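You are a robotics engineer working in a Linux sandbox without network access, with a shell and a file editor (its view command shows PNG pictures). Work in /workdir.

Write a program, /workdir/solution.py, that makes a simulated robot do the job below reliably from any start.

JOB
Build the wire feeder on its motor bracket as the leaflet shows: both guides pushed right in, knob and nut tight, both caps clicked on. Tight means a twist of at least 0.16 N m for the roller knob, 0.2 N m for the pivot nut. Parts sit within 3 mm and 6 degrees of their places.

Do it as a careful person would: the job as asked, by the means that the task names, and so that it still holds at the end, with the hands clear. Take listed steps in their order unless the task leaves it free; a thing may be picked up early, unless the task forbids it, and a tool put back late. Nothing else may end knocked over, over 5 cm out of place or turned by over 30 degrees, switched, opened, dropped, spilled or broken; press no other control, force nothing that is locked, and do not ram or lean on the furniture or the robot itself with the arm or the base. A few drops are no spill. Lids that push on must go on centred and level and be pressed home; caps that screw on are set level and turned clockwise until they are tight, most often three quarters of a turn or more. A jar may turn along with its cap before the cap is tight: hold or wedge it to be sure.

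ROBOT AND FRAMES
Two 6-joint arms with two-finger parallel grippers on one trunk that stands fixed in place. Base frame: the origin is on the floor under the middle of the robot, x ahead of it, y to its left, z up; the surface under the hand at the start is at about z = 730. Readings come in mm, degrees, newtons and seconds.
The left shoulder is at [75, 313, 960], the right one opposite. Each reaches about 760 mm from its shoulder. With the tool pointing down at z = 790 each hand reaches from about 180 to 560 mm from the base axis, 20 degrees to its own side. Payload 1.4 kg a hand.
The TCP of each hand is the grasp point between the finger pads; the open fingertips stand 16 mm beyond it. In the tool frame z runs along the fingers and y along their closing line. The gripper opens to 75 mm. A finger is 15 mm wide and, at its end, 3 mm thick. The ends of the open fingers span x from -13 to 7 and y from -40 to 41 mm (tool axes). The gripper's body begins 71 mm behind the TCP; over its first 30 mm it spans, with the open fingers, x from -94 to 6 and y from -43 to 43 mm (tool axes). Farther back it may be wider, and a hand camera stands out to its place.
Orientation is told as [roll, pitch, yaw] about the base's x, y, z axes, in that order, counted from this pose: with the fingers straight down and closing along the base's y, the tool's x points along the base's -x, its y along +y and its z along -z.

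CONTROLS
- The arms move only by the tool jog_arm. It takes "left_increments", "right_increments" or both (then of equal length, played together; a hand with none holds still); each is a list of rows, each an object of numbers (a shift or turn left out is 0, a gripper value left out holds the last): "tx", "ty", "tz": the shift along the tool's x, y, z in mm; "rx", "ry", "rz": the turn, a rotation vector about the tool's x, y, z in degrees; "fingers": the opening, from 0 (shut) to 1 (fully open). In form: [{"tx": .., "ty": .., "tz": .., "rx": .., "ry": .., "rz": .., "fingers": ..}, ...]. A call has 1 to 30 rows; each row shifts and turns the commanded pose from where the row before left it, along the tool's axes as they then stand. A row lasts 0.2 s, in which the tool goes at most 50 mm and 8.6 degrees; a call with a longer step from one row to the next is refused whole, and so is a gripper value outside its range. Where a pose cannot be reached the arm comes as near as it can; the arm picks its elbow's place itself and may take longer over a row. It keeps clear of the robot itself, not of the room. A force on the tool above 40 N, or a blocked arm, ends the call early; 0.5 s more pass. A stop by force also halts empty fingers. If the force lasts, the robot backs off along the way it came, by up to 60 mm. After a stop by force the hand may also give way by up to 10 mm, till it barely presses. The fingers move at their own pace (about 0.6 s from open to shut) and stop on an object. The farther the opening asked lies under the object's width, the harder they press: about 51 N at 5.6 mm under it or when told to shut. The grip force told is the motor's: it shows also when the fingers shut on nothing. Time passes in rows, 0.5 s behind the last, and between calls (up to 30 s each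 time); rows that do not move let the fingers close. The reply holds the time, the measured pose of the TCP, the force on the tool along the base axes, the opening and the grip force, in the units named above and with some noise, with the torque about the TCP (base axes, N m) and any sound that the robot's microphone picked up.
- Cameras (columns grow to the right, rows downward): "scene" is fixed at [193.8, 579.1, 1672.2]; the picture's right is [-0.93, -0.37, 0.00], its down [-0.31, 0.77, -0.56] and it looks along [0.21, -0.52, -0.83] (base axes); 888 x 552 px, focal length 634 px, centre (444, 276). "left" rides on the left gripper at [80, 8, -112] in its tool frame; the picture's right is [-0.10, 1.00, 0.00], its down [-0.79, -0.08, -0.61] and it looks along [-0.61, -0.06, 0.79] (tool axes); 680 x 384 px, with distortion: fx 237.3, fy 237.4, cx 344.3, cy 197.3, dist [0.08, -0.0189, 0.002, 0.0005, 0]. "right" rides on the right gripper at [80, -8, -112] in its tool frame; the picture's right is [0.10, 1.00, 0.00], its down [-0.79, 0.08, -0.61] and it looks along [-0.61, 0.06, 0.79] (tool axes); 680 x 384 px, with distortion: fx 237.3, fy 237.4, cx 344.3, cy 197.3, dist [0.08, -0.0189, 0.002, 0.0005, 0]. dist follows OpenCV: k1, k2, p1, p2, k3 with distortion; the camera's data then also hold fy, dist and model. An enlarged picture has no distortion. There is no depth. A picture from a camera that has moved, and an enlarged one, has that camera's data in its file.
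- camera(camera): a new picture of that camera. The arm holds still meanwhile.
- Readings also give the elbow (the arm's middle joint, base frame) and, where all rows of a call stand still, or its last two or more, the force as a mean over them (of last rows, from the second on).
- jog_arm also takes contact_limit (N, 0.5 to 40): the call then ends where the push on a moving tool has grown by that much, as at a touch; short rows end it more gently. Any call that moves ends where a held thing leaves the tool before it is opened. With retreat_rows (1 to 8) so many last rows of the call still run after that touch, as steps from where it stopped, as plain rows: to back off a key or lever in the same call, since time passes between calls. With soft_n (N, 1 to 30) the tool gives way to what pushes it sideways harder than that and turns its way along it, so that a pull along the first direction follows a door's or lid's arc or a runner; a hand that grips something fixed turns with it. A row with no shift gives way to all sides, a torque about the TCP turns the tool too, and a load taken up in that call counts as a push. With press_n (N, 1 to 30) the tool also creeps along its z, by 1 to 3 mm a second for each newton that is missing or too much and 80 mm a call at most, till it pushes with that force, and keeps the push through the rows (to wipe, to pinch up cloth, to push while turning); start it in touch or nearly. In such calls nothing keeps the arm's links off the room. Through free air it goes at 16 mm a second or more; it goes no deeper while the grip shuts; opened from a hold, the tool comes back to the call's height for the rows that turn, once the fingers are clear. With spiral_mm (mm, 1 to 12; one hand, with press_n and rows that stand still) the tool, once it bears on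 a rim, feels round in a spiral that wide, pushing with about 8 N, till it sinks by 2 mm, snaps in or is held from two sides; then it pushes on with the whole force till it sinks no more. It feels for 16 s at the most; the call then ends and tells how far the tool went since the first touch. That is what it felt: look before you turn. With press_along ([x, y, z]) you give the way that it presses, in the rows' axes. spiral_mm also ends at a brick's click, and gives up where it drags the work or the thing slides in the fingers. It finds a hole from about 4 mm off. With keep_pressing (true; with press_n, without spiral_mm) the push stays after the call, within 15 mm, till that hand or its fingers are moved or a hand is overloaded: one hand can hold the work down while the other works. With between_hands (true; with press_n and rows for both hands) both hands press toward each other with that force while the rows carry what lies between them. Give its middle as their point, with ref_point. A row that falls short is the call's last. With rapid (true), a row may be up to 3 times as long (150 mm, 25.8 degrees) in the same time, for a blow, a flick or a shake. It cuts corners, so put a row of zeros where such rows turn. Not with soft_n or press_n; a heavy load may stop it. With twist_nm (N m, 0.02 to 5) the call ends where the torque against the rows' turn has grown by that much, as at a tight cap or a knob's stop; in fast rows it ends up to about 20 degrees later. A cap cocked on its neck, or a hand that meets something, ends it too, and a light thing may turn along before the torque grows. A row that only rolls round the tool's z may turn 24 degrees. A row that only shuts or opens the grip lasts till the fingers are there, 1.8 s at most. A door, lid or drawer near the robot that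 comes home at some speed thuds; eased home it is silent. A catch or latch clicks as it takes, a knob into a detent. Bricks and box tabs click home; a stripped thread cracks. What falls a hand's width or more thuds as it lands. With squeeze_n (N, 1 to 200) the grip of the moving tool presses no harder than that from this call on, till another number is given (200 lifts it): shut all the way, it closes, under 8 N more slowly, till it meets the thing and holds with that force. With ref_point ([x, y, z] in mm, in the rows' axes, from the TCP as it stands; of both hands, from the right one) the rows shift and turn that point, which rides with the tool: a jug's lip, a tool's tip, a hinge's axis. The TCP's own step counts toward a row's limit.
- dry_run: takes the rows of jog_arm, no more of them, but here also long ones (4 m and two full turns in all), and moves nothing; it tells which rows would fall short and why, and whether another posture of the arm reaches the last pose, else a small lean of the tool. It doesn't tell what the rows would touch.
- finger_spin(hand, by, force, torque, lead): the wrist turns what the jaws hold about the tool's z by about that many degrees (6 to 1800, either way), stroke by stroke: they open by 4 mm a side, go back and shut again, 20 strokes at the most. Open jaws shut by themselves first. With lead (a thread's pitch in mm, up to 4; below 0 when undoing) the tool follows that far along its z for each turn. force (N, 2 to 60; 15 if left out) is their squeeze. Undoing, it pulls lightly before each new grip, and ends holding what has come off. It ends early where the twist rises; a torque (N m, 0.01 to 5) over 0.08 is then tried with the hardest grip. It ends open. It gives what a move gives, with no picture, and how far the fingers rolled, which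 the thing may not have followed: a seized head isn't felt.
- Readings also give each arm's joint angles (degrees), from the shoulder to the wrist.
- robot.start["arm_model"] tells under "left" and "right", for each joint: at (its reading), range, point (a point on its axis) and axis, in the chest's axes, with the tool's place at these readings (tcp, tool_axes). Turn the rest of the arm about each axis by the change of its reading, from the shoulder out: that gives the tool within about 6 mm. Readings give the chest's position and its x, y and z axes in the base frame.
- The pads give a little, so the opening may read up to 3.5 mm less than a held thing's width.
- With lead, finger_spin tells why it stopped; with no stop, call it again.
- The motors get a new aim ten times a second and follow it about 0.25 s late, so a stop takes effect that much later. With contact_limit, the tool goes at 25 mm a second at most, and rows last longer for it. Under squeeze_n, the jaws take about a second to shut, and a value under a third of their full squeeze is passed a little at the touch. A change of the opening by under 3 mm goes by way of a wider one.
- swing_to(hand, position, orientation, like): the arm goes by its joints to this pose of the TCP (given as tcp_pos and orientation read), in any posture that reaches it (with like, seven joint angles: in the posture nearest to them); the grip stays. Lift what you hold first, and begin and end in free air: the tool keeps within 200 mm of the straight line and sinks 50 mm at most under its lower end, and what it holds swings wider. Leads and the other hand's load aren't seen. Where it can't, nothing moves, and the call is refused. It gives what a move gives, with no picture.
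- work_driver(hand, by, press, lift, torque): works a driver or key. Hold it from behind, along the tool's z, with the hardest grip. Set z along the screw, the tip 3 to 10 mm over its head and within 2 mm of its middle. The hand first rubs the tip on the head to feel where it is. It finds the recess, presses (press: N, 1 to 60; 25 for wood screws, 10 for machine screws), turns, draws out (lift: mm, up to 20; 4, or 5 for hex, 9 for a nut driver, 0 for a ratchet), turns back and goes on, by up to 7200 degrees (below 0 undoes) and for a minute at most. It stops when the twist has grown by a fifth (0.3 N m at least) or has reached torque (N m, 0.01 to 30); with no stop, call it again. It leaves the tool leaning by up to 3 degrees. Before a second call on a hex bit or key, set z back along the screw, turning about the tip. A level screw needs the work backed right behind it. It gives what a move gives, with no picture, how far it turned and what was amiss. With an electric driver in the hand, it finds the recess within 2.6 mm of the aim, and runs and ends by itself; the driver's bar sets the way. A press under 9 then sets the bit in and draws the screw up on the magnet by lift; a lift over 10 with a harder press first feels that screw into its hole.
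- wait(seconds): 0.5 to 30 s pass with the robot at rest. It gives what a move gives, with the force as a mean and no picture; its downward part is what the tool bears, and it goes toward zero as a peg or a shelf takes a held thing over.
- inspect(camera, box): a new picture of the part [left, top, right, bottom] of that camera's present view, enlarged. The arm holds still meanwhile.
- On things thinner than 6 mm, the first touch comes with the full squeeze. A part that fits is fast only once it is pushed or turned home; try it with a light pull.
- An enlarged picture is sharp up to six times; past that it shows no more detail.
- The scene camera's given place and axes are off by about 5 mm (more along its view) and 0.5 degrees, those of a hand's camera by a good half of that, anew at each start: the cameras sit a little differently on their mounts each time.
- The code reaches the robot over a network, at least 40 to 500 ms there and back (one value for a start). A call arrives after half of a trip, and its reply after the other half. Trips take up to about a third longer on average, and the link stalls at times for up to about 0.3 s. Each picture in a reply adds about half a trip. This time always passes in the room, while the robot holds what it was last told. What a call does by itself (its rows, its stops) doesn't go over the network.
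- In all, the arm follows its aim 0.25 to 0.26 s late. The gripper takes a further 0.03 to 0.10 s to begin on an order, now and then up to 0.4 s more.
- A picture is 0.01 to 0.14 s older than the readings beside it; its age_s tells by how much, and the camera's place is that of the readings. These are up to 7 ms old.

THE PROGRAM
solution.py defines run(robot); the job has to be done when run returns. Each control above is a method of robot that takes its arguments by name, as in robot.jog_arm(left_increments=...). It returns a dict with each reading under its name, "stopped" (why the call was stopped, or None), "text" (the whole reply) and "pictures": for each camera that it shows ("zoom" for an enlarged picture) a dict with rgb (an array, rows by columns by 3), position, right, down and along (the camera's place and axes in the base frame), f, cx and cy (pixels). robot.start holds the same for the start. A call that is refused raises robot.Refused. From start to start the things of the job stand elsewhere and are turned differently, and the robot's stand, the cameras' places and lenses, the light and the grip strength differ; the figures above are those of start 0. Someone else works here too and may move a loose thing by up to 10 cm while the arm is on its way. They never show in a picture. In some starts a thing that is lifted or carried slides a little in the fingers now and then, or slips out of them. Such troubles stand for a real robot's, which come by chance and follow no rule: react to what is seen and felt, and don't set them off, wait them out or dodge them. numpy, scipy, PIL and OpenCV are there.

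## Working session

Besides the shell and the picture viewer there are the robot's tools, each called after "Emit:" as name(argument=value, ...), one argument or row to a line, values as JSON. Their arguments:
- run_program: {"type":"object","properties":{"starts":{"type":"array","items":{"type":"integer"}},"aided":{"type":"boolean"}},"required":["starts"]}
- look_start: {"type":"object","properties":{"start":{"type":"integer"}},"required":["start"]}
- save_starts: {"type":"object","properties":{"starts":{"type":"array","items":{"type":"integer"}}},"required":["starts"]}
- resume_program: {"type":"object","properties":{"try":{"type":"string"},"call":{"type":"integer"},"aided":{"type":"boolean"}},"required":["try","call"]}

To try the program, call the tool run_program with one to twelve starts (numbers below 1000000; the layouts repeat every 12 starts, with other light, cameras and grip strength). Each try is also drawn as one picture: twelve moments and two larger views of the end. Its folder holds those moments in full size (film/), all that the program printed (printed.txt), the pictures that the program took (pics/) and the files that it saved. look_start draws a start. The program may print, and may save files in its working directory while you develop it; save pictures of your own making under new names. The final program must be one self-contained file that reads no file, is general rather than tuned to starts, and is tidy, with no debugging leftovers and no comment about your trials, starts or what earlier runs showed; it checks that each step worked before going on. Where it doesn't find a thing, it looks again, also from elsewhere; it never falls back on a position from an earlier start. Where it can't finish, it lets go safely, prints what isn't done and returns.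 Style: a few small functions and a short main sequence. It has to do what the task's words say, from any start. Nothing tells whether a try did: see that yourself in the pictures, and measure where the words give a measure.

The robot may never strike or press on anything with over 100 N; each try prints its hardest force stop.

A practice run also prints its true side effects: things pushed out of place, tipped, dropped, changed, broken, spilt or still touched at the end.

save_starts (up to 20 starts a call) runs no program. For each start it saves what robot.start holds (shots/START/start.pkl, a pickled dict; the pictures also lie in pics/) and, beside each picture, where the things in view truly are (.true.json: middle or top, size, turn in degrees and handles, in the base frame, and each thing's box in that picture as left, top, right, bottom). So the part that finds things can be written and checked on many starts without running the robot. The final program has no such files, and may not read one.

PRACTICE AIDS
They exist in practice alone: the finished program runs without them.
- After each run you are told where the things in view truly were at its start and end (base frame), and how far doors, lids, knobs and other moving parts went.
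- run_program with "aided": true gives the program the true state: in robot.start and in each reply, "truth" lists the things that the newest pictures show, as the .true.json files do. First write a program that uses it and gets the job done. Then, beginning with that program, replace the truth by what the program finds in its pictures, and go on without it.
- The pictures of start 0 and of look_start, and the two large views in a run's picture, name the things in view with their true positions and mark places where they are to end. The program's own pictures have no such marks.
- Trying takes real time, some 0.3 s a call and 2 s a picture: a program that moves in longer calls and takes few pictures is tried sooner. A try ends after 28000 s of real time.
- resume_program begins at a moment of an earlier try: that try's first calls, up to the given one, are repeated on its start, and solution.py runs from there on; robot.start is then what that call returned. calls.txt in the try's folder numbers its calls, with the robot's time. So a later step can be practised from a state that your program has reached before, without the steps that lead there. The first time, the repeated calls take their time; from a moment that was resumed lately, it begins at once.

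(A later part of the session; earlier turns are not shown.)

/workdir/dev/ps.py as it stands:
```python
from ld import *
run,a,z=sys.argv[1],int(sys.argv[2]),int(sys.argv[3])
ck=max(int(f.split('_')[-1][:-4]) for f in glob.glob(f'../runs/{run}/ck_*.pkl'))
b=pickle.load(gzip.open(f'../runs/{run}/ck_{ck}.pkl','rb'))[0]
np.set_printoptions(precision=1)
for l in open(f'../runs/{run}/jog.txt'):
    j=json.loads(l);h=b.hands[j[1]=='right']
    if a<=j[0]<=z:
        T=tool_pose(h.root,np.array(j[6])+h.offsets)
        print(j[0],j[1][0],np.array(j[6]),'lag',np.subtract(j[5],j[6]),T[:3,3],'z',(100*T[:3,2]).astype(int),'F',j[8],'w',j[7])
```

Emit:
run_program(
  starts=[48,49,50,51,52,53,54,55,56,57,58,59],
)

```text
start 48: the program ran to its end; ended at 1248 s after 993 calls; force stops 0; side effects: none; picture: runs/040_start48/film.png
truly, at the start (base frame, mm): feed motor bracket middle [394.0, -7.0, 781.0], turned 84.0 degrees; drive roller middle [611.0, 370.0, 736.0], turned 93.0 degrees; inlet guide middle [468.0, 400.0, 736.0], turned -22.0 degrees; outlet guide middle [446.0, -211.0, 746.0], turned -168.0 degrees; pressure arm middle [368.0, 183.0, 753.0], turned 72.0 degrees; pressure bearing middle [582.0, -36.0, 734.0], turned -13.0 degrees; tension lever middle [601.0, -149.0, 738.0], turned -140.0 degrees; roller knob middle [298.0, 237.0, 738.0], turned -139.0 degrees; pivot nut middle [519.0, 217.0, 747.0], turned 74.0 degrees; bearing cap middle [306.0, -266.0, 736.0], turned -108.0 degrees; lever cap middle [362.0, -237.0, 746.0], turned -179.0 degrees; lever parts board middle [460.0, -200.0, 742.0], turned -90.0 degrees; roller parts board middle [460.0, 280.0, 742.0], turned -90.0 degrees
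truly, at the end (base frame, mm): feed motor bracket middle [394.0, -7.0, 781.0], turned 83.0 degrees; drive roller middle [430.0, -11.0, 808.0], turned 77.0 degrees; inlet guide middle [408.0, -58.0, 807.0], turned -97.0 degrees; outlet guide middle [420.0, 40.0, 807.0], turned 83.0 degrees; pressure arm middle [389.0, -5.0, 810.0], turned 84.0 degrees; pressure bearing middle [400.0, -7.0, 807.0], turned -69.0 degrees; tension lever middle [394.0, 41.0, 820.0], turned 83.0 degrees; roller knob middle [430.0, -11.0, 823.0], turned -127.0 degrees; pivot nut middle [373.0, -49.0, 817.0], turned 36.0 degrees; bearing cap middle [400.0, -7.0, 819.0], turned 21.0 degrees; lever cap middle [445.0, 35.0, 831.0], turned 95.0 degrees; locking peg middle [322.0, -564.0, 747.0], turned -90.0 degrees; castor wheel middle [426.0, -501.0, 746.0], turned to -0.1 degrees (shut 0.0, open 360.0); castor bag middle [433.0, -528.0, 751.0]; castor fork middle [433.0, -520.0, 750.0], turned to -1.6 degrees (shut 0.0, open 360.0); base castor middle [436.0, -539.0, 755.0], turned 174.0 degrees
truly, parts that move: castor wheel turns from 0 (shut) to 360 (open) degrees: -0.1 at the start, -0.1 to -0 on the way, -0.1 at the end; castor fork turns from 0 (shut) to 360 (open) degrees: -1.6 at the start, -1.6 to -1.5 on the way, -1.6 at the end
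The wire feeder is built.

start 49: the program ran to its end; ended at 1229 s after 973 calls; force stops 0; side effects: none; picture: runs/040_start49/film.png
truly, at the start (base frame, mm): feed motor bracket middle [463.0, -117.0, 781.0], turned -87.0 degrees; drive roller middle [236.0, -65.0, 736.0], turned -176.0 degrees; inlet guide middle [487.0, 124.0, 746.0], turned -164.0 degrees; outlet guide middle [456.0, -394.0, 746.0], turned 127.0 degrees; pressure arm middle [366.0, 235.0, 754.0], turned -159.0 degrees; pressure bearing middle [295.0, -183.0, 734.0], turned -86.0 degrees; tension lever middle [285.0, -379.0, 738.0], turned 5.0 degrees; roller knob middle [303.0, -70.0, 738.0], turned 81.0 degrees; pivot nut middle [493.0, 12.0, 737.0], turned -4.0 degrees; bearing cap middle [257.0, -464.0, 736.0], turned -141.0 degrees; lever cap middle [369.0, -481.0, 736.0], turned -7.0 degrees; lever parts board middle [423.0, -324.0, 742.0], turned -96.0 degrees; roller parts board middle [403.0, 154.0, 742.0], turned -103.0 degrees; wire feeder leaflet middle [739.0, -152.0, 863.0], turned -94.0 degrees
truly, at the end (base frame, mm): feed motor bracket middle [460.0, -115.0, 781.0], turned -89.0 degrees; drive roller middle [425.0, -115.0, 808.0], turned -121.0 degrees; inlet guide middle [440.0, -66.0, 807.0], turned 91.0 degrees; outlet guide middle [441.0, -164.0, 807.0], turned -89.0 degrees; pressure arm middle [466.0, -116.0, 810.0], turned -89.0 degrees; pressure bearing middle [454.0, -115.0, 807.0], turned -165.0 degrees; tension lever middle [466.0, -162.0, 820.0], turned -89.0 degrees; roller knob middle [424.0, -115.0, 823.0], turned 90.0 degrees; pivot nut middle [476.0, -69.0, 817.0], turned 15.0 degrees; bearing cap middle [454.0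, -115.0, 819.0], turned -107.0 degrees; lever cap middle [415.0, -162.0, 831.0], turned 130.0 degrees; lever parts board middle [423.0, -324.0, 742.0], turned -96.0 degrees; castor wheel middle [375.0, -651.0, 746.0], turned to -0.1 degrees (shut 0.0, open 360.0); castor fork middle [383.0, -670.0, 750.0], turned to -1.6 degrees (shut 0.0, open 360.0); castor bag middle [383.0, -678.0, 751.0]; locking peg middle [272.0, -714.0, 747.0], turned -90.0 degrees
truly, parts that move: castor wheel turns from 0 (shut) to 360 (open) degrees: -0.1 at the start, -0.1 to -0.1 on the way, -0.1 at the end; castor fork turns from 0 (shut) to 360 (open) degrees: -1.6 at the start, -1.6 to -1.5 on the way, -1.6 at the end; castor fork turns from 0 (shut) to 360 (open) degrees: -1.5 at the start, -1.5 to -1.5 on the way, -1.5 at the end; castor fork turns from 0 (shut) to 360 (open) degrees: -1.6 at the start, -1.6 to -1.6 on the way, -1.6 at the end
The wire feeder is built.

start 50: the program ran to its end; ended at 1084 s after 895 calls; force stops 0; side effects: none; picture: runs/040_start50/film.png
truly, at the start (base frame, mm): feed motor bracket middle [404.0, -28.0, 781.0], turned -102.0 degrees; drive roller middle [572.0, 2.0, 736.0], turned -159.0 degrees; inlet guide middle [566.0, 283.0, 736.0], turned -154.0 degrees; outlet guide middle [383.0, -188.0, 736.0], turned -143.0 degrees; pressure arm middle [222.0, 230.0, 744.0], turned -31.0 degrees; pressure bearing middle [286.0, -161.0, 734.0], turned 139.0 degrees; tension lever middle [249.0, -405.0, 738.0], turned -161.0 degrees; roller knob middle [337.0, 140.0, 748.0], turned -90.0 degrees; pivot nut middle [440.0, 120.0, 747.0], turned 38.0 degrees; bearing cap middle [258.0, -306.0, 746.0], turned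 -8.0 degrees; lever cap middle [356.0, -337.0, 746.0], turned 100.0 degrees; lever parts board middle [359.0, -324.0, 742.0], turned -82.0 degrees; roller parts board middle [410.0, 180.0, 742.0], turned -90.0 degrees
truly, at the end (base frame, mm): feed motor bracket middle [402.0, -25.0, 781.0], turned -103.0 degrees; drive roller middle [367.0, -17.0, 808.0], turned -146.0 degrees; inlet guide middle [394.0, 28.0, 807.0], turned 77.0 degrees; outlet guide middle [372.0, -69.0, 807.0], turned -103.0 degrees; pressure arm middle [407.0, -28.0, 810.0], turned -102.0 degrees; pressure bearing middle [396.0, -24.0, 807.0], turned 160.0 degrees; tension lever middle [398.0, -73.0, 820.0], turned -102.0 degrees; roller knob middle [367.0, -18.0, 823.0], turned -53.0 degrees; pivot nut middle [427.0, 15.0, 817.0], turned 26.0 degrees; bearing cap middle [396.0, -24.0, 819.0], turned -105.0 degrees; lever cap middle [347.0, -61.0, 830.0], turned -65.0 degrees; lever parts board middle [359.0, -324.0, 742.0], turned -82.0 degrees; castor wheel middle [375.0, -601.0, 746.0], turned to -0.1 degrees (shut 0.0, open 360.0); locking peg middle [272.0, -664.0, 747.0], turned -90.0 degrees; castor bag middle [383.0, -628.0, 751.0]; castor fork middle [383.0, -620.0, 750.0], turned to -1.6 degrees (shut 0.0, open 360.0)
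truly, parts that move: castor wheel turns from 0 (shut) to 360 (open) degrees: -0.1 at the start, -0.1 to -0.1 on the way, -0.1 at the end; castor fork turns from 0 (shut) to 360 (open) degrees: -1.6 at the start, -1.6 to -1.5 on the way, -1.6 at the end
The wire feeder is built.

start 51: the program ran to its end; ended at 1031 s after 876 calls; force stops 0; side effects: wf lever is still touched; picture: runs/040_start51/film.png
truly, at the start (base frame, mm): feed motor bracket middle [415.0, -29.0, 781.0], turned 42.0 degrees; drive roller middle [242.0, 78.0, 736.0], turned -37.0 degrees; inlet guide middle [560.0, 261.0, 736.0], turned 112.0 degrees; outlet guide middle [449.0, -187.0, 746.0], turned 99.0 degrees; pressure arm middle [340.0, 337.0, 744.0], turned 3.0 degrees; pressure bearing middle [239.0, -50.0, 734.0], turned 109.0 degrees; tension lever middle [281.0, -234.0, 742.0], turned 143.0 degrees; roller knob middle [263.0, 224.0, 738.0], turned 164.0 degrees; pivot nut middle [542.0, 119.0, 737.0], turned 112.0 degrees; bearing cap middle [272.0, -321.0, 736.0], turned 140.0 degrees; lever cap middle [393.0, -375.0, 736.0], turned -60.0 degrees; roller parts board middle [410.0, 230.0, 742.0], turned -90.0 degrees; lever parts board middle [410.0, -250.0, 742.0], turned -90.0 degrees; wire feeder leaflet middle [707.0, 38.0, 863.0], turned -90.0 degrees
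truly, at the end (base frame, mm): feed motor bracket middle [414.0, -29.0, 781.0], turned 41.0 degrees; drive roller middle [437.0, -57.0, 808.0], turned -169.0 degrees; outlet guide middle [464.0, -12.0, 807.0], turned 41.0 degrees; pressure arm middle [412.0, -24.0, 810.0], turned 41.0 degrees; pressure bearing middle [418.0, -34.0, 807.0], turned -70.0 degrees; tension lever middle [211.0, -388.0, 952.0], turned 23.0 degrees; roller knob middle [438.0, -57.0, 823.0], turned 65.0 degrees; pivot nut middle [370.0, -47.0, 817.0], turned 99.0 degrees; bearing cap middle [418.0, -34.0, 819.0], turned -71.0 degrees; lever cap middle [393.0, -375.0, 736.0], turned -60.0 degrees; locking peg middle [272.0, -614.0, 747.0], turned -90.0 degrees; castor wheel middle [375.0, -551.0, 746.0], turned to -0.1 degrees (shut 0.0, open 360.0); castor bag middle [383.0, -578.0, 751.0]; castor fork middle [383.0, -570.0, 750.0], turned to -1.6 degrees (shut 0.0, open 360.0); base castor middle [386.0, -589.0, 755.0], turned 174.0 degrees; locking peg middle [272.0, -668.0, 747.0], turned -90.0 degrees
truly, parts that move: castor wheel turns from 0 (shut) to 360 (open) degrees: -0.1 at the start, -0.1 to -0.1 on the way, -0.1 at the end; castor fork turns from 0 (shut) to 360 (open) degrees: -1.6 at the start, -1.6 to -1.5 on the way, -1.6 at the end
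Not done: tension lever, lever cap.

start 52: the program ran to its end; ended at 1559 s after 923 calls; force stops 0; side effects: none; picture: runs/040_start52/film.png
truly, at the start (base frame, mm): feed motor bracket middle [363.0, -101.0, 781.0], turned -83.0 degrees; drive roller middle [458.0, 136.0, 746.0], turned -88.0 degrees; inlet guide middle [462.0, 225.0, 736.0], turned -7.0 degrees; outlet guide middle [512.0, -262.0, 736.0], turned -81.0 degrees; pressure arm middle [339.0, 88.0, 754.0], turned -107.0 degrees; pressure bearing middle [503.0, -479.0, 740.0], turned -82.0 degrees; tension lever middle [284.0, -346.0, 738.0], turned -7.0 degrees; roller knob middle [282.0, 175.0, 748.0], turned -74.0 degrees; pivot nut middle [545.0, 108.0, 737.0], turned 137.0 degrees; bearing cap middle [472.0, -497.0, 736.0], turned -105.0 degrees; lever cap middle [492.0, -438.0, 746.0], turned -79.0 degrees; roller parts board middle [356.0, 130.0, 742.0], turned -103.0 degrees; castor wheel middle [375.0, -651.0, 746.0], turned to -0.1 degrees (shut 0.0, open 360.0); locking peg middle [272.0, -714.0, 747.0], turned -90.0 degrees; castor bag middle [383.0, -678.0, 751.0]; castor fork middle [383.0, -670.0, 750.0], turned to -1.6 degrees (shut 0.0, open 360.0)
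truly, at the end (base frame, mm): feed motor bracket middle [363.0, -100.0, 781.0], turned -84.0 degrees; drive roller middle [327.0, -104.0, 808.0], turned -43.0 degrees; inlet guide middle [337.0, -54.0, 807.0], turned 97.0 degrees; outlet guide middle [348.0, -151.0, 807.0], turned -84.0 degrees; pressure arm middle [369.0, -101.0, 810.0], turned -83.0 degrees; pressure bearing middle [357.0, -102.0, 807.0], turned -163.0 degrees; tension lever middle [374.0, -146.0, 820.0], turned -83.0 degrees; roller knob middle [327.0, -104.0, 823.0], turned 30.0 degrees; pivot nut middle [374.0, -54.0, 817.0], turned 95.0 degrees; bearing cap middle [357.0, -101.0, 819.0], turned 145.0 degrees; lever cap middle [323.0, -152.0, 831.0], turned 132.0 degrees; castor wheel middle [375.0, -651.0, 746.0], turned to -0.1 degrees (shut 0.0, open 360.0); lever parts board middle [479.0, -387.0, 742.0], turned -79.0 degrees; castor fork middle [383.0, -670.0, 750.0], turned to -1.6 degrees (shut 0.0, open 360.0); castor bag middle [383.0, -678.0, 751.0]; locking peg middle [272.0, -714.0, 747.0], turned -90.0 degrees
truly, parts that move: castor wheel turns from 0 (shut) to 360 (open) degrees: -0.1 at the start, -0.1 to -0 on the way, -0.1 at the end; castor fork turns from 0 (shut) to 360 (open) degrees: -1.6 at the start, -1.6 to -1.5 on the way, -1.6 at the end
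The wire feeder is built.

start 53: the program ran to its end; ended at 1928 s after 1082 calls; force stops 0; side effects: none; picture: runs/040_start53/film.png
truly, at the start (base frame, mm): feed motor bracket middle [482.0, -23.0, 781.0], turned -92.0 degrees; drive roller middle [636.0, 63.0, 736.0], turned -162.0 degrees; inlet guide middle [578.0, 370.0, 736.0], turned -102.0 degrees; outlet guide middle [445.0, -179.0, 746.0], turned -146.0 degrees; pressure arm middle [329.0, 305.0, 744.0], turned -107.0 degrees; pressure bearing middle [335.0, -89.0, 734.0], turned -12.0 degrees; tension lever middle [587.0, -197.0, 742.0], turned -74.0 degrees; roller knob middle [333.0, 133.0, 738.0], turned 40.0 degrees; pivot nut middle [518.0, 187.0, 747.0], turned 127.0 degrees; bearing cap middle [307.0, -243.0, 736.0], turned -92.0 degrees; lever cap middle [446.0, -318.0, 746.0], turned 73.0 degrees; roller parts board middle [515.0, 267.0, 742.0], turned -106.0 degrees; lever parts board middle [460.0, -250.0, 742.0], turned -90.0 degrees
truly, at the end (base frame, mm): feed motor bracket middle [478.0, -20.0, 781.0], turned -95.0 degrees; drive roller middle [442.0, -18.0, 808.0], turned 140.0 degrees; inlet guide middle [463.0, 30.0, 807.0], turned 85.0 degrees; outlet guide middle [454.0, -67.0, 807.0], turned -95.0 degrees; pressure arm middle [483.0, -22.0, 810.0], turned -95.0 degrees; pressure bearing middle [472.0, -20.0, 807.0], turned -45.0 degrees; tension lever middle [479.0, -68.0, 820.0], turned 85.0 degrees; roller knob middle [442.0, -17.0, 823.0], turned -133.0 degrees; pivot nut middle [498.0, 23.0, 817.0], turned 142.0 degrees; bearing cap middle [471.0, -20.0, 819.0], turned -160.0 degrees; lever cap middle [428.0, -63.0, 830.0], turned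 -12.0 degrees; locking peg middle [322.0, -614.0, 747.0], turned -90.0 degrees; castor wheel middle [425.0, -551.0, 746.0], turned to -0.1 degrees (shut 0.0, open 360.0); castor bag middle [433.0, -578.0, 751.0]; castor fork middle [433.0, -570.0, 750.0], turned to -1.6 degrees (shut 0.0, open 360.0); base castor middle [436.0, -589.0, 755.0], turned 174.0 degrees
truly, parts that move: castor wheel turns from 0 (shut) to 360 (open) degrees: -0.1 at the start, -0.1 to -0 on the way, -0.1 at the end; castor fork turns from 0 (shut) to 360 (open) degrees: -1.6 at the start, -1.6 to -1.5 on the way, -1.6 at the end
The wire feeder is built.

start 54: the program ran to its end; ended at 1278 s after 994 calls; force stops 0; side effects: none; picture: runs/040_start54/film.png
truly, at the start (base frame, mm): feed motor bracket middle [422.0, -55.0, 781.0], turned -45.0 degrees; drive roller middle [542.0, 298.0, 736.0], turned 126.0 degrees; inlet guide middle [515.0, 224.0, 746.0], turned 109.0 degrees; outlet guide middle [422.0, -286.0, 746.0], turned 177.0 degrees; pressure arm middle [318.0, 245.0, 744.0], turned -128.0 degrees; pressure bearing middle [537.0, -262.0, 744.0], turned -88.0 degrees; tension lever middle [563.0, -206.0, 738.0], turned 80.0 degrees; roller knob middle [374.0, 107.0, 748.0], turned -13.0 degrees; pivot nut middle [549.0, 168.0, 747.0], turned -165.0 degrees; bearing cap middle [299.0, -346.0, 736.0], turned 138.0 degrees; lever cap middle [485.0, -461.0, 736.0], turned -177.0 degrees; roller parts board middle [466.0, 166.0, 742.0], turned -89.0 degrees; locking peg middle [322.0, -664.0, 747.0], turned -90.0 degrees; castor wheel middle [425.0, -601.0, 746.0], turned to -0.1 degrees (shut 0.0, open 360.0); castor bag middle [433.0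, -628.0, 751.0]; castor fork middle [433.0, -620.0, 750.0], turned to -1.6 degrees (shut 0.0, open 360.0)
truly, at the end (base frame, mm): feed motor bracket middle [422.0, -55.0, 781.0], turned -46.0 degrees; drive roller middle [396.0, -80.0, 808.0], turned 107.0 degrees; inlet guide middle [373.0, -33.0, 807.0], turned 134.0 degrees; outlet guide middle [441.0, -104.0, 807.0], turned -46.0 degrees; pressure arm middle [426.0, -52.0, 810.0], turned -46.0 degrees; pressure bearing middle [417.0, -60.0, 807.0], turned -117.0 degrees; tension lever middle [458.0, -85.0, 820.0], turned -46.0 degrees; roller knob middle [396.0, -80.0, 823.0], turned -15.0 degrees; pivot nut middle [402.0, -11.0, 817.0], turned -175.0 degrees; bearing cap middle [417.0, -59.0, 819.0], turned 139.0 degrees; lever cap middle [421.0, -120.0, 831.0], turned -128.0 degrees; castor wheel middle [425.0, -601.0, 746.0], turned to -0.1 degrees (shut 0.0, open 360.0); castor fork middle [433.0, -620.0, 750.0], turned to -1.6 degrees (shut 0.0, open 360.0); castor bag middle [433.0, -628.0, 751.0]; base castor middle [436.0, -639.0, 755.0], turned 174.0 degrees; lever parts board middle [460.0, -300.0, 742.0], turned -90.0 degrees
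truly, parts that move: castor wheel turns from 0 (shut) to 360 (open) degrees: -0.1 at the start, -0.1 to -0 on the way, -0.1 at the end; castor fork turns from 0 (shut) to 360 (open) degrees: -1.6 at the start, -1.6 to -1.5 on the way, -1.6 at the end; castor fork turns from 0 (shut) to 360 (open) degrees: -1.5 at the start, -1.5 to -1.5 on the way, -1.5 at the end; castor fork turns from 0 (shut) to 360 (open) degrees: -1.6 at the start, -1.6 to -1.6 on the way, -1.6 at the end
The wire feeder is built.

start 55: the program ran to its end; ended at 1337 s after 981 calls; force stops 0; side effects: none; picture: runs/040_start55/film.png
truly, at the start (base frame, mm): feed motor bracket middle [508.0, -21.0, 781.0], turned -80.0 degrees; drive roller middle [465.0, 132.0, 741.0], turned -161.0 degrees; inlet guide middle [512.0, 274.0, 746.0], turned 117.0 degrees; outlet guide middle [332.0, -174.0, 746.0], turned 20.0 degrees; pressure arm middle [568.0, 378.0, 744.0], turned -155.0 degrees; pressure bearing middle [591.0, -196.0, 734.0], turned 125.0 degrees; tension lever middle [261.0, -154.0, 738.0], turned -3.0 degrees; roller knob middle [326.0, 113.0, 738.0], turned 152.0 degrees; pivot nut middle [625.0, 182.0, 737.0], turned -2.0 degrees; bearing cap middle [296.0, -380.0, 736.0], turned -9.0 degrees; lever cap middle [368.0, -295.0, 746.0], turned 52.0 degrees; roller parts board middle [460.0, 230.0, 742.0], turned -90.0 degrees; lever parts board middle [395.0, -243.0, 742.0], turned -82.0 degrees
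truly, at the end (base frame, mm): feed motor bracket middle [508.0, -21.0, 781.0], turned -80.0 degrees; drive roller middle [473.0, -27.0, 808.0], turned -137.0 degrees; inlet guide middle [479.0, 24.0, 807.0], turned 100.0 degrees; outlet guide middle [496.0, -73.0, 807.0], turned -81.0 degrees; pressure arm middle [513.0, -21.0, 810.0], turned -81.0 degrees; pressure bearing middle [501.0, -21.0, 807.0], turned -174.0 degrees; tension lever middle [521.0, -66.0, 820.0], turned -80.0 degrees; roller knob middle [472.0, -27.0, 823.0], turned 176.0 degrees; pivot nut middle [516.0, 26.0, 817.0], turned -3.0 degrees; lever cap middle [470.0, -75.0, 831.0], turned 171.0 degrees; castor wheel middle [425.0, -551.0, 746.0], turned to -0.1 degrees (shut 0.0, open 360.0); castor bag middle [433.0, -578.0, 751.0]; castor fork middle [433.0, -570.0, 750.0], turned to -1.6 degrees (shut 0.0, open 360.0); base castor middle [436.0, -589.0, 755.0], turned 174.0 degrees; lever parts board middle [395.0, -243.0, 742.0], turned -82.0 degrees; peg board middle [322.0, -695.0, 738.0], turned -90.0 degrees
truly, parts that move: castor wheel turns from 0 (shut) to 360 (open) degrees: -0.1 at the start, -0.1 to -0.1 on the way, -0.1 at the end; castor fork turns from 0 (shut) to 360 (open) degrees: -1.6 at the start, -1.6 to -1.5 on the way, -1.6 at the end
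The wire feeder is built.

start 56: the program ran to its end; ended at 1022 s after 899 calls; force stops 0; side effects: none; picture: runs/040_start56/film.png
truly, at the start (base frame, mm): feed motor bracket middle [361.0, 54.0, 781.0], turned 18.0 degrees; drive roller middle [545.0, 180.0, 736.0], turned 37.0 degrees; inlet guide middle [483.0, 391.0, 736.0], turned -154.0 degrees; outlet guide middle [389.0, -104.0, 741.0], turned 44.0 degrees; pressure arm middle [330.0, 394.0, 750.0], turned 140.0 degrees; pressure bearing middle [250.0, -179.0, 734.0], turned 10.0 degrees; tension lever middle [470.0, -173.0, 744.0], turned -39.0 degrees; roller knob middle [290.0, 263.0, 748.0], turned 170.0 degrees; pivot nut middle [599.0, 235.0, 737.0], turned -35.0 degrees; bearing cap middle [244.0, -224.0, 736.0], turned 9.0 degrees; lever cap middle [417.0, -267.0, 746.0], turned -149.0 degrees; lever parts board middle [414.0, -227.0, 742.0], turned -117.0 degrees; roller parts board middle [378.0, 276.0, 742.0], turned -98.0 degrees; wire feeder leaflet middle [698.0, -44.0, 863.0], turned -93.0 degrees
truly, at the end (base frame, mm): feed motor bracket middle [357.0, 48.0, 781.0], turned 15.0 degrees; drive roller middle [367.0, 13.0, 808.0], turned 180.0 degrees; inlet guide middle [315.0, 16.0, 807.0], turned -165.0 degrees; outlet guide middle [410.0, 41.0, 807.0], turned 15.0 degrees; pressure arm middle [357.0, 53.0, 810.0], turned 15.0 degrees; pressure bearing middle [359.0, 41.0, 807.0], turned 172.0 degrees; tension lever middle [401.0, 66.0, 820.0], turned 15.0 degrees; roller knob middle [367.0, 13.0, 823.0], turned -111.0 degrees; pivot nut middle [310.0, 52.0, 817.0], turned -45.0 degrees; bearing cap middle [359.0, 42.0, 819.0], turned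 85.0 degrees; lever cap middle [415.0, 16.0, 831.0], turned 127.0 degrees; locking peg middle [272.0, -564.0, 747.0], turned -90.0 degrees; castor wheel middle [376.0, -501.0, 746.0], turned to -0.1 degrees (shut 0.0, open 360.0); castor bag middle [383.0, -528.0, 751.0]; castor fork middle [383.0, -520.0, 750.0], turned to -1.6 degrees (shut 0.0, open 360.0); base castor middle [386.0, -539.0, 755.0], turned 174.0 degrees
truly, parts that move: castor wheel turns from 0 (shut) to 360 (open) degrees: -0.1 at the start, -0.1 to -0.1 on the way, -0.1 at the end; castor fork turns from 0 (shut) to 360 (open) degrees: -1.6 at the start, -1.6 to -1.5 on the way, -1.6 at the end
The wire feeder is built.

start 57: the program ran to its end; ended at 1076 s after 849 calls; force stops 0; side effects: none; picture: runs/040_start57/film.png
truly, at the start (base frame, mm): feed motor bracket middle [410.0, -110.0, 781.0], turned -90.0 degrees; drive roller middle [261.0, 226.0, 736.0], turned -21.0 degrees; inlet guide middle [563.0, 148.0, 736.0], turned 121.0 degrees; outlet guide middle [426.0, -305.0, 746.0], turned 62.0 degrees; pressure arm middle [245.0, 9.0, 744.0], turned -73.0 degrees; pressure bearing middle [571.0, -161.0, 734.0], turned -62.0 degrees; tension lever middle [455.0, -227.0, 738.0], turned 84.0 degrees; roller knob middle [336.0, 11.0, 738.0], turned 64.0 degrees; pivot nut middle [564.0, -17.0, 737.0], turned -21.0 degrees; bearing cap middle [271.0, -328.0, 736.0], turned 139.0 degrees; lever cap middle [412.0, -391.0, 746.0], turned 115.0 degrees; roller parts board middle [410.0, 130.0, 742.0], turned -90.0 degrees; lever parts board middle [472.0, -360.0, 742.0], turned -91.0 degrees
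truly, at the end (base frame, mm): feed motor bracket middle [410.0, -110.0, 781.0], turned -90.0 degrees; drive roller middle [374.0, -110.0, 808.0], turned 7.0 degrees; inlet guide middle [389.0, -61.0, 807.0], turned 90.0 degrees; outlet guide middle [389.0, -159.0, 807.0], turned -90.0 degrees; pressure arm middle [415.0, -111.0, 810.0], turned -89.0 degrees; pressure bearing middle [403.0, -110.0, 807.0], turned 27.0 degrees; tension lever middle [415.0, -157.0, 820.0], turned -90.0 degrees; roller knob middle [374.0, -110.0, 823.0], turned 44.0 degrees; pivot nut middle [425.0, -65.0, 817.0], turned -13.0 degrees; bearing cap middle [403.0, -110.0, 819.0], turned 77.0 degrees; lever cap middle [364.0, -157.0, 831.0], turned 52.0 degrees; castor wheel middle [375.0, -651.0, 746.0], turned to -0.1 degrees (shut 0.0, open 360.0); lever parts board middle [472.0, -360.0, 742.0], turned -91.0 degrees; castor fork middle [383.0, -670.0, 750.0], turned to -1.6 degrees (shut 0.0, open 360.0); castor bag middle [383.0, -678.0, 751.0]; locking peg middle [272.0, -714.0, 747.0], turned -90.0 degrees
truly, parts that move: castor wheel turns from 0 (shut) to 360 (open) degrees: -0.1 at the start, -0.1 to -0.1 on the way, -0.1 at the end; castor fork turns from 0 (shut) to 360 (open) degrees: -1.6 at the start, -1.6 to -1.5 on the way, -1.6 at the end
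The wire feeder is built.

start 58: the program ran to its end; ended at 675 s after 618 calls; force stops 1, the hardest at 40 N; side effects: wf knob is still touched; picture: runs/040_start58/film.png
truly, at the start (base frame, mm): feed motor bracket middle [425.0, 26.0, 781.0], turned -78.0 degrees; drive roller middle [239.0, 23.0, 736.0], turned -164.0 degrees; inlet guide middle [473.0, 369.0, 736.0], turned -155.0 degrees; outlet guide middle [317.0, -267.0, 746.0], turned -10.0 degrees; pressure arm middle [313.0, 253.0, 754.0], turned 138.0 degrees; pressure bearing middle [373.0, -110.0, 734.0], turned -67.0 degrees; tension lever middle [224.0, -131.0, 738.0], turned 104.0 degrees; roller knob middle [251.0, 149.0, 743.0], turned -102.0 degrees; pivot nut middle [542.0, 199.0, 737.0], turned -168.0 degrees; bearing cap middle [177.0, -295.0, 736.0], turned -1.0 degrees; lever cap middle [356.0, -331.0, 746.0], turned -136.0 degrees; roller parts board middle [360.0, 230.0, 742.0], turned -90.0 degrees; lever parts board middle [392.0, -293.0, 742.0], turned -102.0 degrees
truly, at the end (base frame, mm): feed motor bracket middle [411.0, 227.0, 781.0], turned -104.0 degrees; drive roller middle [376.0, 235.0, 808.0], turned -82.0 degrees; inlet guide middle [404.0, 279.0, 807.0], turned 76.0 degrees; outlet guide middle [378.0, 174.0, 808.0], turned -100.0 degrees; pressure arm middle [354.0, 437.0, 754.0], turned 129.0 degrees; pressure bearing middle [373.0, -110.0, 734.0], turned -67.0 degrees; tension lever middle [224.0, -131.0, 738.0], turned 104.0 degrees; roller knob middle [235.0, 440.0, 945.0], turned -51.0 degrees; pivot nut middle [542.0, 199.0, 737.0], turned -168.0 degrees; bearing cap middle [177.0, -295.0, 736.0], turned -1.0 degrees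; lever cap middle [356.0, -331.0, 746.0], turned -136.0 degrees; castor wheel middle [325.0, -550.0, 746.0], turned to -0.1 degrees (shut 0.0, open 360.0); castor bag middle [333.0, -578.0, 751.0]; castor fork middle [333.0, -570.0, 750.0], turned to -1.6 degrees (shut 0.0, open 360.0); locking peg middle [222.0, -614.0, 747.0], turned -90.0 degrees; base castor middle [336.0, -589.0, 755.0], turned 174.0 degrees
truly, parts that move: castor wheel turns from 0 (shut) to 360 (open) degrees: -0.1 at the start, -0.1 to -0.1 on the way, -0.1 at the end; castor fork turns from 0 (shut) to 360 (open) degrees: -1.6 at the start, -1.6 to -1.5 on the way, -1.6 at the end
Not done: roller knob, pressure arm, pivot nut, pressure bearing, bearing cap, tension lever, lever cap.

start 59: the program ran to its end; ended at 1184 s after 981 calls; force stops 0; side effects: none; picture: runs/040_start59/film.png
truly, at the start (base frame, mm): feed motor bracket middle [426.0, -57.0, 781.0], turned -83.0 degrees; drive roller middle [483.0, 318.0, 736.0], turned -112.0 degrees; inlet guide middle [620.0, 223.0, 745.0], turned 9.0 degrees; outlet guide middle [544.0, -212.0, 746.0], turned 102.0 degrees; pressure arm middle [527.0, 169.0, 754.0], turned 96.0 degrees; pressure bearing middle [640.0, -185.0, 744.0], turned 77.0 degrees; tension lever middle [602.0, -294.0, 748.0], turned 121.0 degrees; roller knob middle [370.0, 84.0, 738.0], turned 54.0 degrees; pivot nut middle [655.0, 24.0, 737.0], turned 48.0 degrees; bearing cap middle [324.0, -323.0, 736.0], turned -17.0 degrees; lever cap middle [432.0, -371.0, 736.0], turned 14.0 degrees; lever parts board middle [590.0, -252.0, 742.0], turned -90.0 degrees; roller parts board middle [520.0, 183.0, 742.0], turned -92.0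 degrees
truly, at the end (base frame, mm): feed motor bracket middle [423.0, -55.0, 781.0], turned -85.0 degrees; drive roller middle [387.0, -58.0, 808.0], turned -167.0 degrees; inlet guide middle [398.0, -7.0, 807.0], turned 94.0 degrees; outlet guide middle [407.0, -106.0, 807.0], turned -85.0 degrees; pressure arm middle [428.0, -55.0, 810.0], turned -85.0 degrees; pressure bearing middle [416.0, -55.0, 807.0], turned 91.0 degrees; tension lever middle [432.0, -101.0, 820.0], turned -85.0 degrees; roller knob middle [387.0, -58.0, 823.0], turned 97.0 degrees; pivot nut middle [435.0, -8.0, 817.0], turned 36.0 degrees; bearing cap middle [416.0, -55.0, 819.0], turned -67.0 degrees; lever cap middle [381.0, -105.0, 831.0], turned -80.0 degrees; castor wheel middle [475.0, -601.0, 746.0], turned to -0.1 degrees (shut 0.0, open 360.0); castor fork middle [483.0, -620.0, 750.0], turned to -1.6 degrees (shut 0.0, open 360.0); castor bag middle [483.0, -628.0, 751.0]; base castor middle [486.0, -639.0, 755.0], turned 174.0 degrees; peg board middle [372.0, -745.0, 738.0], turned -90.0 degrees
truly, parts that move: castor wheel turns from 0 (shut) to 360 (open) degrees: -0.1 at the start, -0.1 to -0.1 on the way, -0.1 at the end; castor fork turns from 0 (shut) to 360 (open) degrees: -1.6 at the start, -1.6 to -1.5 on the way, -1.6 at the end
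The wire feeder is built.
```

```bash
cd /workdir/dev; cp -r src old/src_040; ./tb 040
```

```text
== 040_start48 [993] The wire feeder is built. [993] END t 1247.90 cpu 143.27 
== 040_start49 [973] The wire feeder is built. [973] END t 1228.70 cpu 113.86 
  [140] 1x outlet guide:  stopped in row 8 (right hand): the held thing left the tool; the com
== 040_start50 [895] The wire feeder is built. [895] END t 1083.80 cpu 111.89 
== 040_start51 [876] Not done: tension lever, lever cap. [876] END t 1030.70 cpu 101.86 
  [819] 1x tension lever:  the tension lever is not where it was
  [875] 11x tension lever:  the right hand cannot reach that far
== 040_start52 [923] The wire feeder is built. [923] END t 1558.90 cpu 170.83 
  [762] 1x bearing cap:  the bearing cap has moved
  [765] 1x bearing cap:  the bearing cap is not where it was
== 040_start53 [1082] The wire feeder is built. [1082] END t 1927.70 cpu 237.29 
  [880] 1x tension lever:  the tension lever is not where it was
  [889] 1x tension lever:  the tension lever has moved
  [898] 1x tension lever:  the fingers missed the tension lever
== 040_start54 [994] The wire feeder is built. [994] END t 1278.20 cpu 141.74 
  [488] 1x pressure arm:  the pressure arm is not where it was
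== 040_start55 [981] The wire feeder is built. [981] END t 1337.30 cpu 156.49 
  [466] 1x pressure arm:  the pressure arm is not to be seen between the fingers
  [467] 1x pressure arm:  stopped in row 1 (left hand): the held thing left the tool; the comm
  [480] 1x pressure arm:  the pressure arm is not where it was
== 040_start56 [899] The wire feeder is built. [899] END t 1022.00 cpu 104.59 
== 040_start57 [849] The wire feeder is built. [849] END t 1076.40 cpu 111.69 
== 040_start58 [618] Not done: roller knob, pressure arm, pivot nut, pressu [618] END t 675.00 cpu 234.05 
  [593] 1x roller knob:  the roller knob does not go on
  [595] 1x roller knob:  stopped in row 11 (left hand): the force on the tool passed its limi
  [597] 11x roller knob:  something is in the way of the left hand
== 040_start59 [981] The wire feeder is built. [981] END t 1184.00 cpu 141.78 
```

```bash
cd /workdir/dev; ./rg 040_start51 815 880 '\] bracket\|swing\|held' | cut -c1-120 | head -50; python3 ps.py 040_start51 835 876 | cut -c1-170
```

```text
[815] seated bearing cap [ 0.08 -0.11 0.3 -0.03 -0.02 -0. ] 0.89
[815] CHECKPOINT tension lever t 962.60 cpu 86.76
[815] plan tension lever 9.27 direct 9.27 here -5.89 1 spin 150 tilt 7.50 3 hold 0
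[819] loose tension lever [ 292.72 -185.78 763.9 ] [0.98 0.05 0.2 ] moved [-21.74 10.25 27.16] 0.00
[819] TROUBLE the tension lever is not where it was
[819] CHECKPOINT tension lever t 972.80 cpu 89.71
[823] blob [ 208.71 -320.58 744. ] [('tension lever', 0.7)]
[823] plan tension lever 12.80 direct 12.80 here -4.96 1 spin 210 tilt -22.50 5 hold 0
[826] loose tension lever [ 270.2 -244.71 728.29] [0.06 0.03 1. ] moved [-0.2 3.91 -1.12] 0.61
[826] plan tension lever 8.71 direct 8.71 here -4.98 1 spin 210 tilt -15.00 3 hold 0
[828] near [-0.16 0.95 -0.82] 0.65
[830] at grip [-0.31 0.54 -3. 0. 0.31 0.18]
[831] at grip [ 0.38 0.09 -3.08 0.01 0.24 0.07]
[832] at grip [-0.25 0.42 -3.14 -0.03 0.24 -0.13]
[834] closed 13.30 50.90
[836] seat cost 4.43
[839] off [1.62 4.18] 23.49 [0.34 0.53 0.58] [3.8, 1.7, 1.2]
[842] off [2.17 3.48] 17.28 [0.66 0.22 0.57] [-2.4, -1.5, -0.2]
[845] off [2.93 1.62] 16.48 [0.35 0.02 0.29] [-4.9, -3.3, -0.9]
[848] off [ 2.11 -2.54] 15.38 [-0.77 0.02 0.62] [-6.4, -2.9, 2.2]
[851] off [ 1.91 -2.67] 15.38 [-0.73 -0.06 0.5 ] [-2.6, -0.7, 2.5]
[854] off [ 1.71 -2.69] 15.27 [-0.9 0.21 0.46] [3.7, 3.6, 8.2]
[857] off [ 1.55 -2.62] 15.27 [-0.56 0.14 0.66] [1.4, 3.8, 7.9]
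[860] off [ 1.25 -2.56] 15.22 [-0.61 0.13 0.66] [-1.0, 3.2, 12.0]
[863] off [ 1.13 -2.65] 15.24 [-0.59 0.14 0.43] [4.3, 2.7, 1.6]
[866] off [ 1.08 -2.69] 15.25 [-0.78 0.15 0.51] [-7.9, -4.3, 2.6]
[869] off [ 0.62 -2.68] 15.24 [-0.85 0.33 0.55] [4.3, 3.3, 4.9]
[872] off [ 0.59 -2.46] 15.24 [-0.33 -0.02 0.92] [-0.4, 2.0, 7.3]
[875] off [ 0.16 -2.55] 15.18 [-0.73 0.21 0.81] [-1.4, 1.6, 5.9]
[875] TROUBLE the right hand cannot reach that far
[875] CHECKPOINT tension lever t 1024.60 cpu 101.21
[875] TROUBLE the right hand cannot reach that far
[875] CHECKPOINT tension lever t 1024.60 cpu 101.28
[875] TROUBLE the right hand cannot reach that far
[875] CHECKPOINT tension lever t 1024.60 cpu 101.35
[875] TROUBLE the right hand cannot reach that far
[875] CHECKPOINT tension lever t 1024.60 cpu 101.41
[875] TROUBLE the right hand cannot reach that far
[875] CHECKPOINT tension lever t 1024.60 cpu 101.49
[875] TROUBLE the right hand cannot reach that far
[875] CHECKPOINT tension lever t 1024.60 cpu 101.56
[875] TROUBLE the right hand cannot reach that far
[875] CHECKPOINT tension lever t 1024.60 cpu 101.63
[875] TROUBLE the right hand cannot reach that far
[875] CHECKPOINT tension lever t 1024.60 cpu 101.70
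[875] TROUBLE the right hand cannot reach that far
[875] CHECKPOINT tension lever t 1024.60 cpu 101.77
[875] TROUBLE the right hand cannot reach that far
[875] CHECKPOINT tension lever t 1024.60 cpu 101.84
[875] TROUBLE the right hand cannot reach that far
835 r [ 15.8  12.  141.7  26.1  10.   61.7] lag [-0.1 -1.1 -0.7  1.6  0.1 -0. ] [ 273.1 -246.1  782.6] z [  1  20 -97] F [0.7, -0.4, -3.9] w 13.3
837 r [ 32.   59.7  41.7  74.  -11.8 -50.7] lag [ 0.1  0.7 -0.5  0.6 -0.1 -0.4] [476.4 -33.9 859.5] z [ 22  -7 -97] F [3.8, 1.7, 1.2] w 13.3
840 r [ 31.7  61.   40.6  74.2 -11.5 -51.1] lag [-0.3  1.1 -1.3  0.7  0.7 -0.4] [478.1 -34.4 853.2] z [ 21  -7 -97] F [-2.4, -1.5, -0.2] w 13.3
843 r [ 31.7  62.   38.9  75.  -11.3 -51.5] lag [-0.5  0.4 -0.   0.2  0.5 -0.3] [479.6 -32.8 852.1] z [ 20  -7 -97] F [-4.9, -3.3, -0.9] w 13.3
846 r [ 31.6  62.   39.3  73.7 -11.3 -51.6] lag [-0.5  1.2  0.9 -0.9  0.4  0.1] [482.8 -31.2 850.7] z [ 22  -6 -97] F [-6.4, -2.9, 2.2] w 13.3
849 r [ 31.6  62.   39.3  73.8 -11.4 -51.9] lag [-0.4  1.6 -0.7  1.  -0.4 -0.4] [483.1 -31.9 850.7] z [ 22  -7 -97] F [-2.6, -0.7, 2.5] w 13.3
852 r [ 31.6  61.6  40.2  73.4 -11.6 -51.9] lag [-0.8  2.6  0.4  2.2 -1.7 -0.3] [482.8 -33.  850.1] z [ 22  -7 -97] F [3.7, 3.6, 8.2] w 13.3
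855 r [ 31.5  62.5  38.5  74.5 -11.6 -51.9] lag [-1.2  2.6  1.5  1.6 -1.9  0.1] [483.3 -33.3 849.9] z [ 21  -7 -97] F [1.4, 3.8, 7.9] w 13.3
858 r [ 31.4  62.5  38.5  74.5 -11.5 -52. ] lag [-1.2  3.4  2.6  0.1 -2.6 -0. ] [483.3 -33.8 849.5] z [ 21  -7 -97] F [-1.0, 3.2, 12.0] w 13.3
861 r [ 31.4  62.3  38.6  74.4 -11.2 -52.5] lag [-0.4  1.6 -2.2  2.7 -0.5 -0.4] [483.7 -32.4 851.2] z [ 21  -7 -97] F [4.3, 2.7, 1.6] w 13.3
864 r [ 31.4  62.2  38.9  74.2 -11.1 -52.7] lag [-0.5  1.5  0.5 -0.3 -0.  -0.4] [483.3 -32.  850.6] z [ 21  -6 -97] F [-7.9, -4.3, 2.6] w 13.3
867 r [ 31.3  62.3  38.7  74.4 -11.3 -52.6] lag [-0.7  2.5 -0.3  1.8 -1.  -0.4] [483.9 -33.3 850.6] z [ 21  -7 -97] F [4.3, 3.3, 4.9] w 13.3
870 r [ 31.3  63.3  37.   75.6 -11.3 -52.5] lag [-1.   2.7  1.2  1.6 -1.2 -0.2] [484.  -33.9 850.1] z [ 20  -7 -97] F [-0.4, 2.0, 7.3] w 13.3
873 r [ 31.2  62.3  38.9  74.3 -11.5 -52.8] lag [-1.1  2.1  1.5  0.9 -2.8 -0.2] [484.4 -34.5 850.2] z [ 21  -7 -97] F [-1.4, 1.6, 5.9] w 13.3
876 r [-36.9   0.8 109.7  72.8  -1.1  -6. ] lag [-0.1 -0.1 -0.9  1.7 -0.2  0.3] [ 232.9 -440.9  955. ] z [  1   0 -99] F [0.5, -0.4, 0.4] w 12.9
```

```bash
cd /workdir/dev; grep -n "CHECKPOINT roller" ../runs/040_start58/o.txt | head -3; ./rg 040_start58 255 400 '\] bracket\|swing' | cut -c1-130 | head -60
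```

```text
227:[261] CHECKPOINT roller knob t 295.60 cpu 69.93
558:[593] CHECKPOINT roller knob t 496.40 cpu 104.80
562:[595] CHECKPOINT roller knob t 511.00 cpu 115.53
[256] held drive roller [-1.78 -0.02 18.56] [ 0.02 0.02 -0.08 0.12 0.03 0. ] 0.71 95.63
[256] off [-0.37 -0.08] -0.54 [-0.31 -0.06 0.1 ] [4.5, -2.8, 0.2]
[259] CHECKPOINT drive roller t 295.60 cpu 69.61
[261] seated drive roller [ 0.21 -0.06 -0.74 0.01 0.11 0. ] 0.76
[261] CHECKPOINT roller knob t 295.60 cpu 69.93
[261] plan roller knob 5.87 direct 5.87 here 2.27 0 spin 180 tilt 30.00 4 hold 0
[264] loose roller knob [245.59 151.93 739.64] [-0.29 0. 0.96] moved [-2.39 -0.76 -0.28] 0.36
[264] plan roller knob 3.14 direct 3.14 here -0.41 0 spin 165 tilt 22.50 3 hold 0
[266] near [-0.58 -0.55 -1.06] 0.40
[268] at grip [ 0.24 0.91 0.22 -0.13 0.27 -0.01]
[269] closed 26.90 57.10
[271] held roller knob [-4.15 0.1 20.77] [ 0.28 0.1 0.63 0.03 -5.39 0. ] 0.37 20.57
[272] held roller knob [-4.26 0.11 20.85] [ 0.35 0.11 0.51 0.02 -5.66 0. ] 0.36 19.48
[272] seat cost 14.76
[275] held roller knob [-3.2 0.37 19.43] [-0.16 0.27 1.63 -0.1 -0.69 0. ] 0.40 24.37
[276] held roller knob [-4.4 0.37 19.19] [ 0.99 0.27 1.26 -0.14 -5.37 -0. ] 0.34 19.06
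[276] off [ 2.15 -0.15] 23.14 [ 1.64 0.48 -0.22] [0.4, -0.6, 0.6]
[279] held roller knob [-2.93 0.48 18.83] [ 0.06 0.11 0.65 0.02 -0.25 0. ] 0.36 19.70
[280] held roller knob [-2.92 0.43 18.93] [ 0. 0.06 0.57 0.03 -0.17 -0. ] 0.32 15.17
[280] off [1.81 1.25] 18.04 [ 0.11 -0.82 0.14] [-5.2, 1.2, 2.6]
[283] held roller knob [-4.89 0.47 17.47] [ 2.38 -0.01 0.19 -0.23 -10.96 -0.03] 0.42 20.92
[284] held roller knob [-2.89 0.45 18.8 ] [-0.02 -0.03 0.05 0.1 -0.04 -0. ] 0.31 14.35
[284] off [-0.13 2.5 ] 18.02 [5.86 8.53 0.12] [1.1, 0.4, 2.6]
[287] held roller knob [-4.94 0.34 16.42] [ 0.73 -0.13 0.75 0.19 0.29 -0. ] 0.36 14.16
[288] held roller knob [-4.21 0.39 17.77] [-0.71 -0.08 0.22 0.11 5.68 0.02] 0.28 12.99
[288] off [2.18 2.06] 14.06 [-0. -0.54 0.2 ] [0.5, -1.6, 2.3]
[291] held roller knob [-4.63 0.44 16.65] [-0.38 0.1 0.03 0.22 1.23 -0. ] 0.39 17.04
[292] held roller knob [-3.95 0.39 17.37] [-1.37 0.05 -0.07 0.04 5.31 0.01] 0.27 12.02
[292] off [2.33 1.7 ] 13.98 [-0.5 -1.58 -0.07] [6.6, -3.5, -2.7]
[295] held roller knob [-4.56 0.38 16.81] [-0.15 -0.06 -0.08 0.1 0.71 -0. ] 0.36 15.81
[296] held roller knob [-4.66 0.43 16.17] [ 0.33 -0.01 0.35 0.16 -0.88 0. ] 0.34 12.21
[296] off [2.6 1.61] 14.11 [-0.44 -1.33 0.24] [2.0, -1.3, -1.3]
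[299] held roller knob [-3.89 0.37 18.27] [-1.44 -0.01 -0.71 0.11 5.43 -0.03] 0.30 15.86
[300] held roller knob [-3.63 0.47 17.96] [-1.45 0.09 -0.31 0.06 5.4 -0.03] 0.27 13.07
[300] off [3.84 0.82] 13.48 [-2.71 -5.6 -0.01] [5.3, -4.0, -2.7]
[303] held roller knob [-3.78 0.48 18.55] [-0.25 0.11 -0.18 0.05 0.14 -0. ] 0.33 18.73
[304] held roller knob [-4.83 0.45 16.83] [ 1.58 0.09 0.68 0.04 -6.23 0.04] 0.34 13.14
[304] off [4.54 0.42] 13.15 [ 0.5 -0.81 -0.2 ] [-1.4, -0.9, -2.4]
[307] held roller knob [-3.84 0.5 18.79] [-0.09 0.02 -0.23 0.09 0.42 -0. ] 0.32 17.30
[308] held roller knob [-3.67 0.5 18.7 ] [-0.18 0.02 -0.06 0.09 0.56 -0. ] 0.29 14.79
[308] off [4.58 0.41] 13.09 [ 0.31 -1.13 -0.27] [2.0, -4.4, -1.5]
[311] held roller knob [-3.76 0.52 19. ] [-0.18 0.01 -0.14 0.11 0.6 -0. ] 0.34 19.93
[312] held roller knob [-3.64 0.52 18.82] [-0.18 0.02 0.08 0.09 0.52 -0. ] 0.29 14.57
[312] off [4.64 0.35] 13.19 [-0.07 -1.53 -0.28] [1.1, -4.8, -3.9]
[315] held roller knob [-3.51 0.56 18.96] [-0.18 0.04 0.16 0.08 0.62 -0. ] 0.33 18.90
[316] held roller knob [-3.68 0.55 19.13] [-0.13 0.03 -0.07 0.09 0.62 -0. ] 0.30 16.33
[316] off [4.79 0.33] 13.64 [-0.28 -1.6 -0.09] [1.8, -5.5, -2.4]
[319] held roller knob [-3.22 0.58 18.88] [-0.21 0.02 0.23 0.12 0.77 -0. ] 0.35 21.63
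[320] held roller knob [-3.22 0.58 18.86] [-0.2 0.03 0.24 0.08 0.67 -0. ] 0.29 14.82
[320] off [4.97 0.17] 14.08 [-0.44 -1.95 -0.15] [3.7, -5.8, -2.7]
[323] held roller knob [-2.96 0.61 18.81] [-0.19 0.03 0.19 0.07 0.54 0. ] 0.35 20.29
[324] held roller knob [-3.01 0.6 18.78] [-0.13 0.02 0.19 0.07 0.36 -0. ] 0.30 14.39
[324] off [ 5.23 -0. ] 14.85 [-0.13 -0.93 0.07] [1.0, -4.7, -2.9]
[327] held roller knob [-2.7 0.65 18.57] [-0.1 0.05 0.33 0.03 0.16 -0. ] 0.41 28.14
[328] held roller knob [-2.7 0.63 18.66] [-0.14 0.03 0.26 0.02 0.25 -0. ] 0.34 20.01
[328] off [1.23 0.27] 18.58 [ 0.43 -0.33 -0.01] [4.4, -4.6, 0.3]
[331] held roller knob [-2.47 0.65 18.51] [-0.16 -0. 0.17 -0.01 0.5 0. ] 0.40 26.22
[332] held roller knob [-2.47 0.65 18.46] [-0.14 -0.01 0.22 0.02 0.41 -0. ] 0.34 19.81
[332] off [0.92 0.29] 18.96 [-0.08 -1.19 -0.1 ] [-3.5, -1.8, 4.1]
[335] held roller knob [-2.41 0.66 18.51] [-0.05 0.01 0.03 -0.01 0.27 0. ] 0.40 25.16
```

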